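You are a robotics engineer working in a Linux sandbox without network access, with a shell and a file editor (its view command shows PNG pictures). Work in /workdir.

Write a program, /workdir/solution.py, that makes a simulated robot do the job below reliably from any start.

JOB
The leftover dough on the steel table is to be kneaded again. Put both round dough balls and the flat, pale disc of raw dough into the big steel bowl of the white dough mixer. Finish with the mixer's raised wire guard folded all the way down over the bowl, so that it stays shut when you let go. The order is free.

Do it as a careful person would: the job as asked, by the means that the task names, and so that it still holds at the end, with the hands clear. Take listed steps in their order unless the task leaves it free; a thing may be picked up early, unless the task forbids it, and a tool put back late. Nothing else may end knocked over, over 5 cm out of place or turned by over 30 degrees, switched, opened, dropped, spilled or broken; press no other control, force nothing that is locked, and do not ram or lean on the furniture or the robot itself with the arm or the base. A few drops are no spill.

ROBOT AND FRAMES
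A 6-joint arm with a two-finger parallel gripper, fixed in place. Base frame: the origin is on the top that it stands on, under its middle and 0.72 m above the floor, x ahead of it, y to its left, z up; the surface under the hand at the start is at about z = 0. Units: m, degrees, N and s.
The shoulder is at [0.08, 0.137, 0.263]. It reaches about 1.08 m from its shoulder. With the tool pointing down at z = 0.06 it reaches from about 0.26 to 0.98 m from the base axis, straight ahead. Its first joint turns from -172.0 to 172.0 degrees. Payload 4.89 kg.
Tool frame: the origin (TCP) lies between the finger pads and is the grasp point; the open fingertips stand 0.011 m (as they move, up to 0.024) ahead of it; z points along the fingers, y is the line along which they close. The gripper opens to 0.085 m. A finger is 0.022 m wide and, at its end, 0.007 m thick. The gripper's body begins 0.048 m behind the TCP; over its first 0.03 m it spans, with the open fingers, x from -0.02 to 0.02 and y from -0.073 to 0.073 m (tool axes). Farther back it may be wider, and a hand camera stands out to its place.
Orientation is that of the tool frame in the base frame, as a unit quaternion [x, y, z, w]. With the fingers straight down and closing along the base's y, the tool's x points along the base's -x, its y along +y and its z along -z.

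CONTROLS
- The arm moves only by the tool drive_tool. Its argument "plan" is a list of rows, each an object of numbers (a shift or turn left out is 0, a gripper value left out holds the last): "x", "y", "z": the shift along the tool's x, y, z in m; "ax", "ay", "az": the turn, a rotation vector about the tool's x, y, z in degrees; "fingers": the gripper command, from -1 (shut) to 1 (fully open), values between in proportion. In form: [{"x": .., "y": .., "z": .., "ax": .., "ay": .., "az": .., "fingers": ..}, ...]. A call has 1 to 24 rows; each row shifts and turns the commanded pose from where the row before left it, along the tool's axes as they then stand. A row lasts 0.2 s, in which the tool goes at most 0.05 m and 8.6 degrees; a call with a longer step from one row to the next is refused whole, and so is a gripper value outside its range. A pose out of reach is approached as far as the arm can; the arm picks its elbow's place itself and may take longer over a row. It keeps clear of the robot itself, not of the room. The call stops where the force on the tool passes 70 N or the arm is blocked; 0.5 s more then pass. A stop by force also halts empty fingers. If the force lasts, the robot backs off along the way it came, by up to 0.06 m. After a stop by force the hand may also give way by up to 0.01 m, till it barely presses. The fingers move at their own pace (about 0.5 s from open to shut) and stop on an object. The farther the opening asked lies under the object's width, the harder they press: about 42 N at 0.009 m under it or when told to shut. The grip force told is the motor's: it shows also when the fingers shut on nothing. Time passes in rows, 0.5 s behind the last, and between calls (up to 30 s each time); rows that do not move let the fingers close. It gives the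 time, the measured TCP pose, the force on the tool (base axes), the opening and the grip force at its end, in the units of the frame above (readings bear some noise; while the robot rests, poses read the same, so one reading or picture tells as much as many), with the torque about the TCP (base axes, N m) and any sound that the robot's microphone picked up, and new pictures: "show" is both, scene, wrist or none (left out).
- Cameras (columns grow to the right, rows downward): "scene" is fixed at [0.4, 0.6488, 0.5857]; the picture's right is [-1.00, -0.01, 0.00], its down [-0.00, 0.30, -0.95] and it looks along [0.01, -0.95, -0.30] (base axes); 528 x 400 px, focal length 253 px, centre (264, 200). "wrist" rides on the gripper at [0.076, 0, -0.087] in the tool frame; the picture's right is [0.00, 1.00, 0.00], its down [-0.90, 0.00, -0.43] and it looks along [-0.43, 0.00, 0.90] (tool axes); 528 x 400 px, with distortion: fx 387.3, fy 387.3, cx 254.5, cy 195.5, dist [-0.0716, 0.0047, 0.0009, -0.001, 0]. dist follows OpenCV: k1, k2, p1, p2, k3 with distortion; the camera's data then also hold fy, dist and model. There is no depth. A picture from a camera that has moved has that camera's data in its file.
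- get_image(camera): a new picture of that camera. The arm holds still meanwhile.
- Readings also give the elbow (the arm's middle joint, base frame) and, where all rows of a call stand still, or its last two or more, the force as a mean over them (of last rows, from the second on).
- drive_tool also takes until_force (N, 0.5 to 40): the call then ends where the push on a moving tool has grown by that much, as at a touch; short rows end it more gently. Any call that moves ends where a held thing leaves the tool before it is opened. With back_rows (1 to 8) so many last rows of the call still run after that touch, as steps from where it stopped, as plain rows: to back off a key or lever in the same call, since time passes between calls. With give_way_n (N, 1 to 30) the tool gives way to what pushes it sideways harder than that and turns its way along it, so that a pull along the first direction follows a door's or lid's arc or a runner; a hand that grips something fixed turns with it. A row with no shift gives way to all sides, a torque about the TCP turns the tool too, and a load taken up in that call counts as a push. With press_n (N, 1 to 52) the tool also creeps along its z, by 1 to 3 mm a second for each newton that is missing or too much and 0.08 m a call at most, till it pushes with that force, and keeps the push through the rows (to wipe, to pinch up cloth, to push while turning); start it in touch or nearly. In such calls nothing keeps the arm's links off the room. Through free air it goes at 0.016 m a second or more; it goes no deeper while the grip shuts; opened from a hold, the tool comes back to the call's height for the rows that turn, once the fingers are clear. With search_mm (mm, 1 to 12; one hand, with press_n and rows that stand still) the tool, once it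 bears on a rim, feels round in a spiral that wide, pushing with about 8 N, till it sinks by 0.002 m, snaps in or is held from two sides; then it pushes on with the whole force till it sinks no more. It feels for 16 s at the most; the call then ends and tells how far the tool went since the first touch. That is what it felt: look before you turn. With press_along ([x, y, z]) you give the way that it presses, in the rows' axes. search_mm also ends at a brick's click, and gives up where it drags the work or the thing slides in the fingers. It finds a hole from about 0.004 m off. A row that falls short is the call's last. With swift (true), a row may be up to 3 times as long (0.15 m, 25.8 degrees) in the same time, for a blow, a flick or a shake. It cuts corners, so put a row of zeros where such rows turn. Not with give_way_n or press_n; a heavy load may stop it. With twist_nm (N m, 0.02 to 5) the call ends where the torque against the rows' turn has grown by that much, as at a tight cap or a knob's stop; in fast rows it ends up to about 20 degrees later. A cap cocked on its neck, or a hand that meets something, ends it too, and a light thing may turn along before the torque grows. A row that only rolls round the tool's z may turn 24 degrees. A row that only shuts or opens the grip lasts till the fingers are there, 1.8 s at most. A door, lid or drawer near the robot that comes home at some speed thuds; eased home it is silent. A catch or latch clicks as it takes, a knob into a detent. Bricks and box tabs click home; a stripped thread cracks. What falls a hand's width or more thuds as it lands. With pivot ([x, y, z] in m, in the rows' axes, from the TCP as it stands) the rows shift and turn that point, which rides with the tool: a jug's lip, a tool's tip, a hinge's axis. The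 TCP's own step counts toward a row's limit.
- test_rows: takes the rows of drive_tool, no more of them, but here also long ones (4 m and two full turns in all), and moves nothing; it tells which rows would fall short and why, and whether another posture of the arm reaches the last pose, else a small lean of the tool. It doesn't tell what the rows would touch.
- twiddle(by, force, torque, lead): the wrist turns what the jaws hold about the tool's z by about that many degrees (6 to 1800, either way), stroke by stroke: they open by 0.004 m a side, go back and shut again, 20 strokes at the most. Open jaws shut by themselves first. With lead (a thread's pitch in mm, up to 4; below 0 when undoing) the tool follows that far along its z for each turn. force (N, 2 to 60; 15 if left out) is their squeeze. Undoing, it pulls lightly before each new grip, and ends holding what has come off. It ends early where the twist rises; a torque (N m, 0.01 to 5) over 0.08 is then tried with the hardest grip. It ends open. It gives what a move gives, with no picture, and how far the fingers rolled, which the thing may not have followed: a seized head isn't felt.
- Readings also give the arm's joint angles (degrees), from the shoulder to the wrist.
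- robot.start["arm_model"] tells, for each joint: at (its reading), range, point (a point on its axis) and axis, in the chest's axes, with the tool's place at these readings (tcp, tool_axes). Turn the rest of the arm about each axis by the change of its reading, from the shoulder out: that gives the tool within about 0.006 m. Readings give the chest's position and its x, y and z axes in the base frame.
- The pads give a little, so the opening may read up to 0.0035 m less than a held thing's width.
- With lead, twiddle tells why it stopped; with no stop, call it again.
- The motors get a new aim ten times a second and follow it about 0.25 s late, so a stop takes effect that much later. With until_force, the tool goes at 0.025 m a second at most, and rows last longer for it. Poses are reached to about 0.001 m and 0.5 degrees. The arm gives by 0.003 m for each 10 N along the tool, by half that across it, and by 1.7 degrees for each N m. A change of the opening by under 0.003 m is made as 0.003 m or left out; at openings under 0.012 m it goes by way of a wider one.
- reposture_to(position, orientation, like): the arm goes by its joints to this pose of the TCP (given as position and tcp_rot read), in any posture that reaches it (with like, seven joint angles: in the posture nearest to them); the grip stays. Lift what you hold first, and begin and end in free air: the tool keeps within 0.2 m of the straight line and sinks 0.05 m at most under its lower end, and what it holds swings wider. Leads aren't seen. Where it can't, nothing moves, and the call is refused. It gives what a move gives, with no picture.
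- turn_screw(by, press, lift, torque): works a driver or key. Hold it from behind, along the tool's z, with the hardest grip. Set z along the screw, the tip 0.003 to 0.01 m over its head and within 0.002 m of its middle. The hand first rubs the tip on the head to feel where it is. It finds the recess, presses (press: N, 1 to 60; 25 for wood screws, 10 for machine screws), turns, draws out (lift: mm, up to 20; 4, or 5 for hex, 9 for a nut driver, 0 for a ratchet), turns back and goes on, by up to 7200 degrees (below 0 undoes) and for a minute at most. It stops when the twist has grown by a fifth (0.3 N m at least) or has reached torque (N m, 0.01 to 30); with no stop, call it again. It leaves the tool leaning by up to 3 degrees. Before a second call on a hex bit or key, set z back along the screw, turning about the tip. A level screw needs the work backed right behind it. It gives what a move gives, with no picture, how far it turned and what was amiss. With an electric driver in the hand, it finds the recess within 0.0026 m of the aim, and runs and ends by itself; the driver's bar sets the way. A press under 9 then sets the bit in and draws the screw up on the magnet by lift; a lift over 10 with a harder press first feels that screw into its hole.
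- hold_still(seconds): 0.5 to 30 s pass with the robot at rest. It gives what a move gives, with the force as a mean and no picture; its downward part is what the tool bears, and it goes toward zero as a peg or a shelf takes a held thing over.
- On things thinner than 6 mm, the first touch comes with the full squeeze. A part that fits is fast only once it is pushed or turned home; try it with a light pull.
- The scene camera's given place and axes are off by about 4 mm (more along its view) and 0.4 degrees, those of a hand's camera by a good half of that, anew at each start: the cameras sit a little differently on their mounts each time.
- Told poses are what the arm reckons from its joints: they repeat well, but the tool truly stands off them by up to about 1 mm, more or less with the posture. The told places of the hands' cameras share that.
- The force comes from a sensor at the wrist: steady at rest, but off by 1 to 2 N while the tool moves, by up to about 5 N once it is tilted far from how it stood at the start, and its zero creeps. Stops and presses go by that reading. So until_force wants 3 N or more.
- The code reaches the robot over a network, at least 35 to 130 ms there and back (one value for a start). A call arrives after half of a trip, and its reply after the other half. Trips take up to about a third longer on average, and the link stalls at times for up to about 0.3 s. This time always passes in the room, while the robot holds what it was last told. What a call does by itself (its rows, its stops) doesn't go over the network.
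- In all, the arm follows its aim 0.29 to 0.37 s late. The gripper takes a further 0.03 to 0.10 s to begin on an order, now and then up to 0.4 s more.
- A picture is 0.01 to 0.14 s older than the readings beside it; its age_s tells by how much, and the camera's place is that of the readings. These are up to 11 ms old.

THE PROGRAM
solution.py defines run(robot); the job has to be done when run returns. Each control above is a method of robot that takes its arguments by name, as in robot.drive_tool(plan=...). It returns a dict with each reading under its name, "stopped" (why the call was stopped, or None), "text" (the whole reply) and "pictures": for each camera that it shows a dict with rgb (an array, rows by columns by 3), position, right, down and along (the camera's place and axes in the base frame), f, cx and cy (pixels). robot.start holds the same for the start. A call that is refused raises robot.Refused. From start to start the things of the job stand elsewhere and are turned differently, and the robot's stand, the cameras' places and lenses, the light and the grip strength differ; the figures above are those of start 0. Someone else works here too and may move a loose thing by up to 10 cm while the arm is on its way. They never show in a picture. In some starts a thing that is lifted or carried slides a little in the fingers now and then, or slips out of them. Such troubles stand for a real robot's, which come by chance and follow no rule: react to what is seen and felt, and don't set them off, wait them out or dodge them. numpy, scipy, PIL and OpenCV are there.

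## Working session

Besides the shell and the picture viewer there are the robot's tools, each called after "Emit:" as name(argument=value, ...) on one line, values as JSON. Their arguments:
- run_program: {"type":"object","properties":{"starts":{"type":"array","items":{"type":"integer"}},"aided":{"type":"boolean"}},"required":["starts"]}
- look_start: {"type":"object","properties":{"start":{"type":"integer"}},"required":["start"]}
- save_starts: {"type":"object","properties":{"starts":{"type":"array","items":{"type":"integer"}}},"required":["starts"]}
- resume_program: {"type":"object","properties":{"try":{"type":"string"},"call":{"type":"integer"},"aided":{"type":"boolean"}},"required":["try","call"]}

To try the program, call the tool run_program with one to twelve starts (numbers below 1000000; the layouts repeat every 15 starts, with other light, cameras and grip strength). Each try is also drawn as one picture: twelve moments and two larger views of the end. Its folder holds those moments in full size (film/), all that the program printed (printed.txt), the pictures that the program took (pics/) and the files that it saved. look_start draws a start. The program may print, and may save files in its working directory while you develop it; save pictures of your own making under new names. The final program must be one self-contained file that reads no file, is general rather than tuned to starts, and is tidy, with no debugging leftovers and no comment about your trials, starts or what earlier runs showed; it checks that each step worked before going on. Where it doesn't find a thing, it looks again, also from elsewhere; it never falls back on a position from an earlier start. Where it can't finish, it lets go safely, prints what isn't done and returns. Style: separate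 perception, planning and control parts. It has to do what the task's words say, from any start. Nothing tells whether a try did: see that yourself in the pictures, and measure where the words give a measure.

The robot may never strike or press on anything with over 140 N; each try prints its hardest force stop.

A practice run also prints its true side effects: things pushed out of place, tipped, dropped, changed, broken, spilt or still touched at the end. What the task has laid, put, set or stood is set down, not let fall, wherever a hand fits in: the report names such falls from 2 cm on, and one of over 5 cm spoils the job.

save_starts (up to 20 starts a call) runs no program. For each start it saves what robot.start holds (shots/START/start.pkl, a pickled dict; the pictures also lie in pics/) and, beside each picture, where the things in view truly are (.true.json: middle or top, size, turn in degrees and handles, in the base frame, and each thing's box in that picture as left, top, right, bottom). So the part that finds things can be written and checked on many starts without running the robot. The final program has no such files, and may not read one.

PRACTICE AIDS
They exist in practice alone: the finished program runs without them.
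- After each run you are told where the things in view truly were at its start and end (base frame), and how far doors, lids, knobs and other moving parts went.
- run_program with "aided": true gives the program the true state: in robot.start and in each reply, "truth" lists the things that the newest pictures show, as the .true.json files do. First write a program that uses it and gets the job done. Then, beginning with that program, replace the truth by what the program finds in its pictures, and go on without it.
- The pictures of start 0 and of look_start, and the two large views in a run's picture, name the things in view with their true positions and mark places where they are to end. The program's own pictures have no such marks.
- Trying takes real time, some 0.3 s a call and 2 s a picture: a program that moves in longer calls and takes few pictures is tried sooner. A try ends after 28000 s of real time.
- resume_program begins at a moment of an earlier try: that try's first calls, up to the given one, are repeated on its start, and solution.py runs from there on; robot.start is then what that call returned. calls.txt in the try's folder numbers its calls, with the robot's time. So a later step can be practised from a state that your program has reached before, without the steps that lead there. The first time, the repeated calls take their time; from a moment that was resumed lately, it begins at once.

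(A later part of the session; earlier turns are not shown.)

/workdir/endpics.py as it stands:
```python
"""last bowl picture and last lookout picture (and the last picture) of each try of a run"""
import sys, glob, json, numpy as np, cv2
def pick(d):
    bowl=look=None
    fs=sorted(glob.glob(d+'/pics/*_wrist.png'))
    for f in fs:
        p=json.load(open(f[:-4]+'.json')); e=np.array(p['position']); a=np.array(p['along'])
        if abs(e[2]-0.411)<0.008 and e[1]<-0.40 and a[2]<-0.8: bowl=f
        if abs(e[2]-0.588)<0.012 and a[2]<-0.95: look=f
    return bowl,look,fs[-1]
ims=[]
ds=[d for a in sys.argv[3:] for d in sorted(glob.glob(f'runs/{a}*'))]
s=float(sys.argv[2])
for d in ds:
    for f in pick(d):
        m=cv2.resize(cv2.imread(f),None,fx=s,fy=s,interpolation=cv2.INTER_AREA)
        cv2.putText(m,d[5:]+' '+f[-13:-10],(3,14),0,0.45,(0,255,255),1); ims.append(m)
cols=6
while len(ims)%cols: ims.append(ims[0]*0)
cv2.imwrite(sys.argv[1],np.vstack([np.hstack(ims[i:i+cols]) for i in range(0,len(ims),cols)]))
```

Emit:
run_program(starts=[624008,627009,630010,633011,636012,639013,642014])

```text
start 624008: the program ran to its end; ended at 166 s after 103 calls; force stops 0; side effects: none; picture: runs/043_start624008/film.png
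truly, at the start (base frame, m): masa ball middle [0.326, -0.402, 0.022]; masa ball middle [0.359, -0.242, 0.02]; raw arepa middle [0.17, -0.369, 0.007]; mixer guard middle [0.237, -0.752, 0.518], turned to 134.5 degrees (shut 0.0, open 134.0)
truly, at the end (base frame, m): masa ball middle [0.206, -0.734, 0.061]; mixer guard middle [0.237, -0.717, 0.315], turned to -0.0 degrees (shut 0.0, open 134.0); head lock lever middle [0.496, -0.526, 0.227], turned to 0.0 degrees (shut 0.0, open 90.0); feed tray middle [0.631, -0.447, 0.383], turned -90.0 degrees; grinder pusher middle [0.631, -0.546, 0.481], turned -90.0 degrees
truly, parts that move: mixer guard turns from 0 (shut) to 134 (open) degrees: 134.5 at the start, -0 to 134.5 on the way, -0 at the end; head lock lever turns from 0 (shut) to 90 (open) degrees: 0 at the start, 0 to 0 on the way, 0 at the end; grinder stop button slides from 0 (shut) to 4 (open) mm: -0 at the start, -0 to -0 on the way, -0 at the end; grinder start button slides from 0 (shut) to 4 (open) mm: -0 at the start, -0 to -0 on the way, -0 at the end; mixer bowl turns from 0 (shut) to 360 (open) degrees: 0 at the start, 0 to 0 on the way, 0 at the end; dough spiral turns from 0 (shut) to 360 (open) degrees: 0 at the start, 0 to 0 on the way, 0 at the end; mixer bowl turns from 0 (shut) to 360 (open) degrees: 0 at the start, 0 to 0 on the way, 0 at the end
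Done: the dough is in the bowl and the guard is shut.

start 627009: the program ran to its end; ended at 162 s after 103 calls; force stops 0; side effects: none; picture: runs/043_start627009/film.png
truly, at the start (base frame, m): masa ball middle [0.326, -0.352, 0.022]; masa ball middle [0.359, -0.192, 0.02]; raw arepa middle [0.17, -0.319, 0.007]; mixer guard middle [0.237, -0.702, 0.518], turned to 134.5 degrees (shut 0.0, open 134.0)
truly, at the end (base frame, m): mixer guard middle [0.237, -0.667, 0.315], turned to -0.0 degrees (shut 0.0, open 134.0); head lock lever middle [0.496, -0.476, 0.227], turned to 0.0 degrees (shut 0.0, open 90.0); feed tray middle [0.631, -0.397, 0.383], turned -90.0 degrees; grinder pusher middle [0.631, -0.496, 0.481], turned -90.0 degrees
truly, parts that move: mixer guard turns from 0 (shut) to 134 (open) degrees: 134.5 at the start, -0 to 134.5 on the way, -0 at the end; head lock lever turns from 0 (shut) to 90 (open) degrees: 0 at the start, 0 to 0 on the way, 0 at the end; grinder stop button slides from 0 (shut) to 4 (open) mm: -0 at the start, -0 to -0 on the way, -0 at the end; grinder start button slides from 0 (shut) to 4 (open) mm: -0 at the start, -0 to -0 on the way, -0 at the end; mixer bowl turns from 0 (shut) to 360 (open) degrees: 0 at the start, 0 to 0 on the way, 0 at the end; dough spiral turns from 0 (shut) to 360 (open) degrees: 0 at the start, 0 to 0 on the way, 0 at the end; mixer bowl turns from 0 (shut) to 360 (open) degrees: 0 at the start, 0 to 0 on the way, -0 at the end; kitchen scale tare button slides from 0 (shut) to 2 (open) mm: -0 at the start, -0 to -0 on the way, -0 at the end
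Done: the dough is in the bowl and the guard is shut.

start 630010: the program ran to its end; ended at 160 s after 103 calls; force stops 0; side effects: none; picture: runs/043_start630010/film.png
truly, at the start (base frame, m): masa ball middle [0.326, -0.402, 0.022]; masa ball middle [0.359, -0.242, 0.02]; raw arepa middle [0.17, -0.37, 0.007]; mixer guard middle [0.236, -0.752, 0.518], turned to 134.5 degrees (shut 0.0, open 134.0)
truly, at the end (base frame, m): mixer guard middle [0.236, -0.717, 0.315], turned to -0.0 degrees (shut 0.0, open 134.0); head lock lever middle [0.496, -0.526, 0.227], turned to 0.0 degrees (shut 0.0, open 90.0); feed tray middle [0.631, -0.447, 0.383], turned -90.0 degrees; grinder pusher middle [0.631, -0.546, 0.481], turned -90.0 degrees; flour scoop middle [0.36, -0.137, 0.021], turned 7.0 degrees
truly, parts that move: mixer guard turns from 0 (shut) to 134 (open) degrees: 134.5 at the start, -0 to 134.5 on the way, -0 at the end; grinder stop button slides from 0 (shut) to 4 (open) mm: -0 at the start, -0 to -0 on the way, -0 at the end; grinder start button slides from 0 (shut) to 4 (open) mm: -0 at the start, -0 to -0 on the way, -0 at the end; head lock lever turns from 0 (shut) to 90 (open) degrees: 0 at the start, 0 to 0 on the way, 0 at the end; kitchen scale tare button slides from 0 (shut) to 2 (open) mm: -0 at the start, -0 to -0 on the way, -0 at the end; mixer bowl turns from 0 (shut) to 360 (open) degrees: 0 at the start, 0 to 0 on the way, 0 at the end; dough spiral turns from 0 (shut) to 360 (open) degrees: 0 at the start, 0 to 0 on the way, 0 at the end; mixer bowl turns from 0 (shut) to 360 (open) degrees: 0 at the start, 0 to 0 on the way, 0 at the end
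Done: the dough is in the bowl and the guard is shut.

start 633011: the program ran to its end; ended at 167 s after 103 calls; force stops 0; side effects: none; picture: runs/043_start633011/film.png
truly, at the start (base frame, m): masa ball middle [0.326, -0.352, 0.022]; masa ball middle [0.359, -0.192, 0.02]; raw arepa middle [0.17, -0.319, 0.007]; mixer guard middle [0.237, -0.702, 0.518], turned to 134.5 degrees (shut 0.0, open 134.0)
truly, at the end (base frame, m): mixer guard middle [0.237, -0.667, 0.315], turned to -0.0 degrees (shut 0.0, open 134.0); head lock lever middle [0.496, -0.476, 0.227], turned to 0.0 degrees (shut 0.0, open 90.0); feed tray middle [0.631, -0.397, 0.383], turned -90.0 degrees; grinder pusher middle [0.631, -0.496, 0.481], turned -90.0 degrees
truly, parts that move: mixer guard turns from 0 (shut) to 134 (open) degrees: 134.5 at the start, -0 to 134.5 on the way, -0 at the end; grinder stop button slides from 0 (shut) to 4 (open) mm: -0 at the start, -0 to -0 on the way, -0 at the end; grinder start button slides from 0 (shut) to 4 (open) mm: -0 at the start, -0 to -0 on the way, -0 at the end; head lock lever turns from 0 (shut) to 90 (open) degrees: 0 at the start, 0 to 0 on the way, 0 at the end; mixer bowl turns from 0 (shut) to 360 (open) degrees: 0 at the start, 0 to 0 on the way, 0 at the end; kitchen scale tare button slides from 0 (shut) to 2 (open) mm: -0 at the start, -0 to -0 on the way, -0 at the end; dough spiral turns from 0 (shut) to 360 (open) degrees: 0 at the start, 0 to 0 on the way, 0 at the end; mixer bowl turns from 0 (shut) to 360 (open) degrees: 0 at the start, 0 to 0 on the way, 0 at the end
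Done: the dough is in the bowl and the guard is shut.

start 636012: the program ran to its end; ended at 181 s after 126 calls; force stops 0; side effects: none; picture: runs/043_start636012/film.png
truly, at the start (base frame, m): masa ball middle [0.326, -0.402, 0.022]; mixer bowl top [0.24, -0.759, 0.036], turned -90.0 degrees; masa ball middle [0.359, -0.242, 0.02]; raw arepa middle [0.17, -0.37, 0.007]; mixer guard middle [0.236, -0.752, 0.518], turned to 134.5 degrees (shut 0.0, open 134.0)
truly, at the end (base frame, m): mixer guard middle [0.236, -0.717, 0.315], turned to -0.0 degrees (shut 0.0, open 134.0); head lock lever middle [0.496, -0.526, 0.227], turned to 0.0 degrees (shut 0.0, open 90.0); feed tray middle [0.631, -0.447, 0.383], turned -90.0 degrees; grinder pusher middle [0.631, -0.546, 0.481], turned -90.0 degrees
truly, parts that move: mixer guard turns from 0 (shut) to 134 (open) degrees: 134.5 at the start, -0 to 134.5 on the way, -0 at the end; grinder stop button slides from 0 (shut) to 4 (open) mm: -0 at the start, -0 to -0 on the way, -0 at the end; grinder start button slides from 0 (shut) to 4 (open) mm: -0 at the start, -0 to -0 on the way, -0 at the end; head lock lever turns from 0 (shut) to 90 (open) degrees: 0 at the start, 0 to 0 on the way, 0 at the end; mixer bowl turns from 0 (shut) to 360 (open) degrees: 0 at the start, 0 to 0 on the way, 0 at the end; dough spiral turns from 0 (shut) to 360 (open) degrees: 0 at the start, 0 to 0 on the way, 0 at the end; mixer bowl turns from 0 (shut) to 360 (open) degrees: 0 at the start, 0 to 0 on the way, 0 at the end
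Dough: the piece slipped out of the fingers
Done: the dough is in the bowl and the guard is shut.

start 639013: the program ran to its end; ended at 161 s after 105 calls; force stops 0; side effects: none; picture: runs/043_start639013/film.png
truly, at the start (base frame, m): masa ball middle [0.326, -0.402, 0.022]; mixer bowl top [0.24, -0.759, 0.036], turned -90.0 degrees; masa ball middle [0.359, -0.242, 0.02]; raw arepa middle [0.17, -0.37, 0.007]; mixer guard middle [0.236, -0.752, 0.518], turned to 134.5 degrees (shut 0.0, open 134.0)
truly, at the end (base frame, m): masa ball middle [0.181, -0.735, 0.061]; mixer guard middle [0.236, -0.717, 0.315], turned to -0.0 degrees (shut 0.0, open 134.0); head lock lever middle [0.496, -0.526, 0.227], turned to 0.0 degrees (shut 0.0, open 90.0); feed tray middle [0.631, -0.447, 0.383], turned -90.0 degrees; grinder pusher middle [0.631, -0.546, 0.481], turned -90.0 degrees
truly, parts that move: mixer guard turns from 0 (shut) to 134 (open) degrees: 134.5 at the start, -0 to 134.5 on the way, -0 at the end; grinder stop button slides from 0 (shut) to 4 (open) mm: -0 at the start, -0 to -0 on the way, -0 at the end; grinder start button slides from 0 (shut) to 4 (open) mm: -0 at the start, -0 to -0 on the way, -0 at the end; head lock lever turns from 0 (shut) to 90 (open) degrees: 0 at the start, 0 to 0 on the way, 0 at the end; mixer bowl turns from 0 (shut) to 360 (open) degrees: 0 at the start, 0 to 0 on the way, 0 at the end; dough spiral turns from 0 (shut) to 360 (open) degrees: 0 at the start, 0 to 0 on the way, 0 at the end; mixer bowl turns from 0 (shut) to 360 (open) degrees: 0 at the start, 0 to 0 on the way, -0 at the end
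Done: the dough is in the bowl and the guard is shut.

start 642014: the program ran to its end; ended at 156 s after 103 calls; force stops 0; side effects: none; picture: runs/043_start642014/film.png
truly, at the start (base frame, m): masa ball middle [0.326, -0.352, 0.022]; mixer bowl top [0.24, -0.709, 0.036], turned -90.0 degrees; masa ball middle [0.359, -0.192, 0.02]; raw arepa middle [0.17, -0.32, 0.007]; mixer guard middle [0.236, -0.702, 0.518], turned to 134.5 degrees (shut 0.0, open 134.0)
truly, at the end (base frame, m): mixer guard middle [0.236, -0.667, 0.315], turned to -0.0 degrees (shut 0.0, open 134.0); head lock lever middle [0.496, -0.476, 0.227], turned to 0.0 degrees (shut 0.0, open 90.0); feed tray middle [0.631, -0.397, 0.383], turned -90.0 degrees; grinder pusher middle [0.631, -0.496, 0.481], turned -90.0 degrees
truly, parts that move: mixer guard turns from 0 (shut) to 134 (open) degrees: 134.5 at the start, -0 to 134.5 on the way, -0 at the end; grinder stop button slides from 0 (shut) to 4 (open) mm: -0 at the start, -0 to -0 on the way, -0 at the end; grinder start button slides from 0 (shut) to 4 (open) mm: -0 at the start, -0 to -0 on the way, -0 at the end; head lock lever turns from 0 (shut) to 90 (open) degrees: 0 at the start, 0 to 0 on the way, 0 at the end; kitchen scale tare button slides from 0 (shut) to 2 (open) mm: -0 at the start, -0 to -0 on the way, -0 at the end; mixer bowl turns from 0 (shut) to 360 (open) degrees: 0 at the start, 0 to 0 on the way, 0 at the end; dough spiral turns from 0 (shut) to 360 (open) degrees: 0 at the start, 0 to 0 on the way, 0 at the end; mixer bowl turns from 0 (shut) to 360 (open) degrees: 0 at the start, 0 to 0 on the way, 0 at the end
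Done: the dough is in the bowl and the guard is shut.
```

```bash
cd /workdir && cmp solution.py final_v3.py && cmp solution.py runs/043_start642014/solution.py && cmp solution.py runs/042_start600000/solution.py && echo "same as tested"; grep -c -E "DEBUG|NOTE|open\(|truth" solution.py; python3 endpics.py v/a.png 0.45 042_ 043_; for s in 043_start636012 043_start639013; do echo $s; sed -n 27,106p runs/$s/calls.txt | awk '{printf "%s%s ", $1, substr($4,1,1)}'; echo; done
```

```text
same as tested
0
043_start636012
27d 28d 29t 30d 31d 32d 33d 34d 35d 36d 37g 38t 39d 40g 41t 42d 43g 44t 45d 46g 47d 48d 49g 50d 51d 52t 53d 54d 55d 56d 57d 58d 59d 60d 61d 62g 63t 64d 65g 66t 67d 68g 69t 70d 71g 72d 73d 74g 75d 76d 77t 78d 79d 80d 81d 82d 83g 84t 85d 86g 87t 88d 89g 90t 91d 92g 93d 94d 95g 96d 97d 98t 99d 100d 101d 102d 103d 104d 105d 106g 
043_start639013
27g 28d 29d 30t 31d 32d 33d 34d 35d 36d 37d 38g 39t 40d 41g 42t 43d 44g 45t 46d 47g 48d 49d 50g 51d 52d 53t 54d 55d 56d 57d 58d 59d 60d 61d 62g 63t 64d 65g 66t 67d 68g 69t 70d 71g 72d 73d 74g 75d 76d 77t 78d 79d 80d 81d 82d 83d 84d 85g 86t 87d 88g 89d 90g 91d 92g 93d 94g 95d 96d 97d 98d 99d 100d 101d 102d 103d 104d 105g 
```

View /workdir/v/a.png

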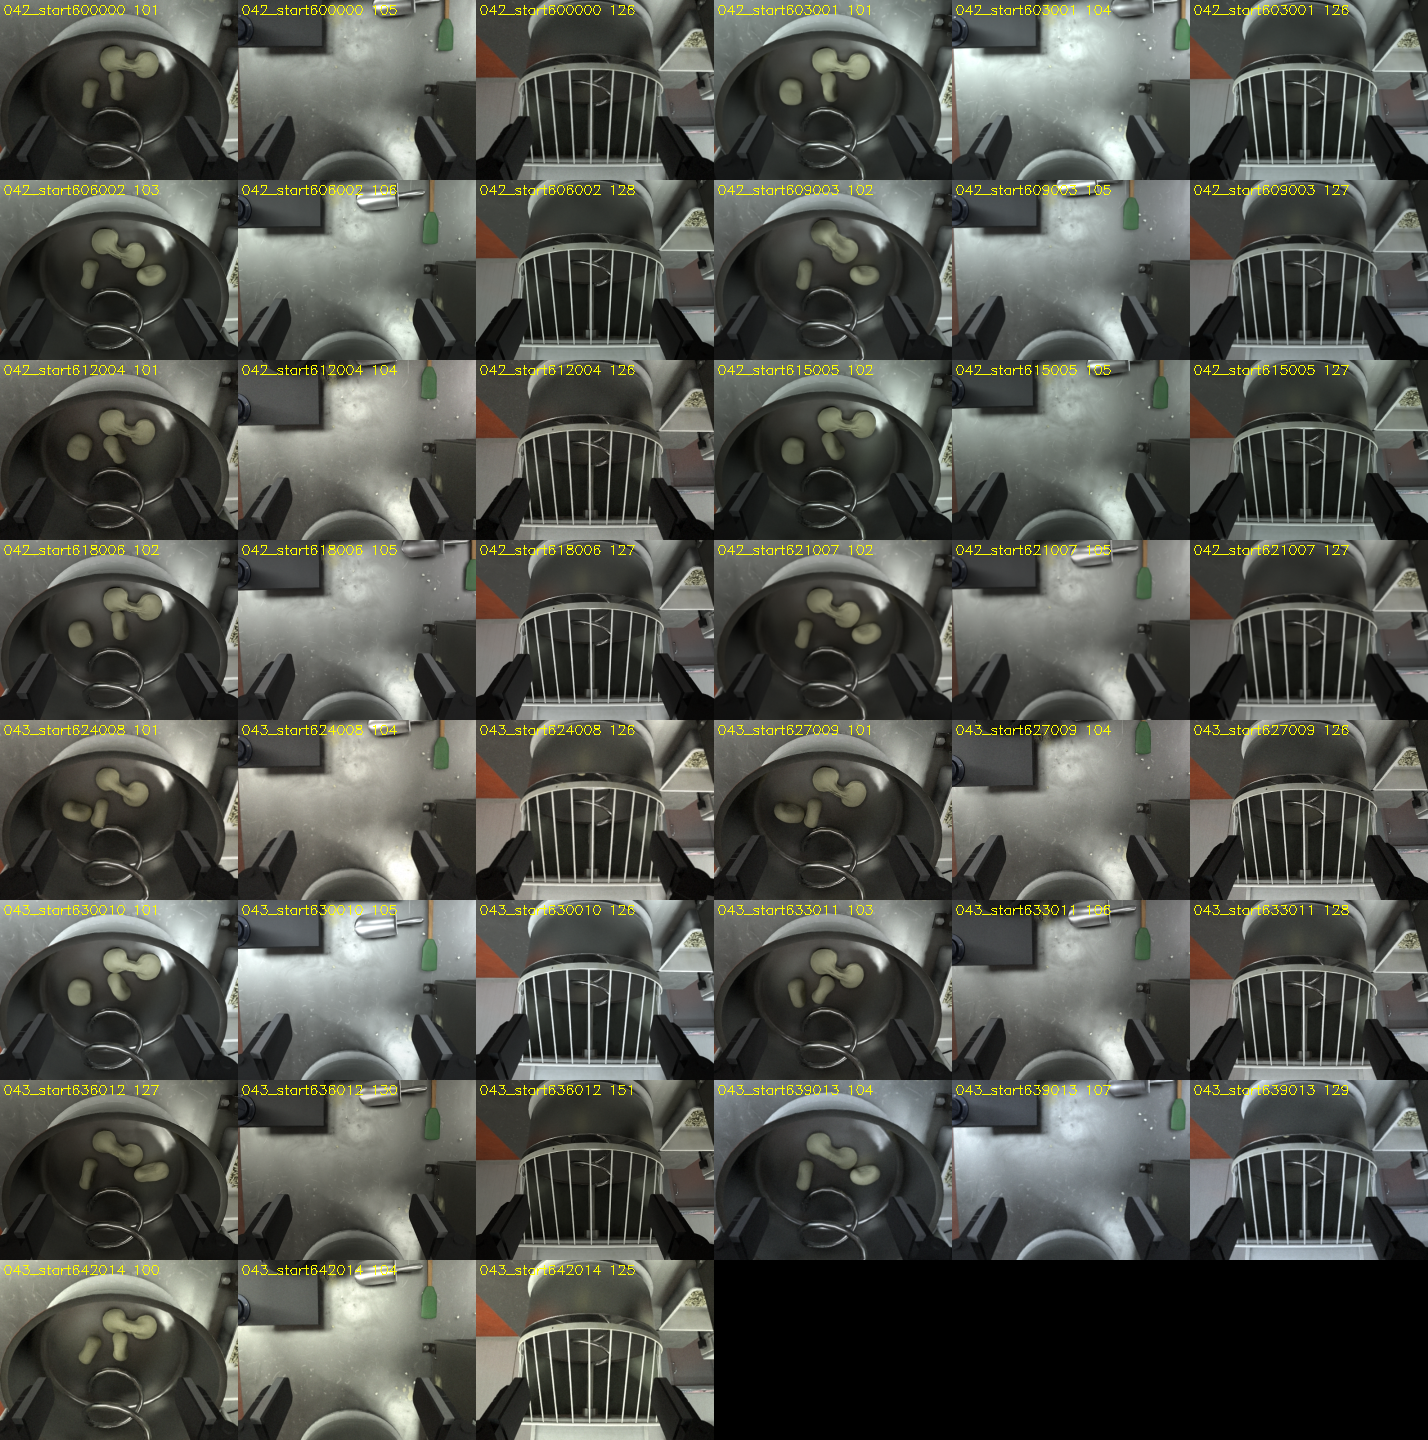

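```bash
cd /workdir && cmp solution.py final_v3.py && echo identical && python3 -m py_compile solution.py && echo compiles && grep -nE "open\(|pickle|truth|DEBUG|imread|imwrite" solution.py; wc -l solution.py
```

```text
identical
compiles
927 solution.py
```

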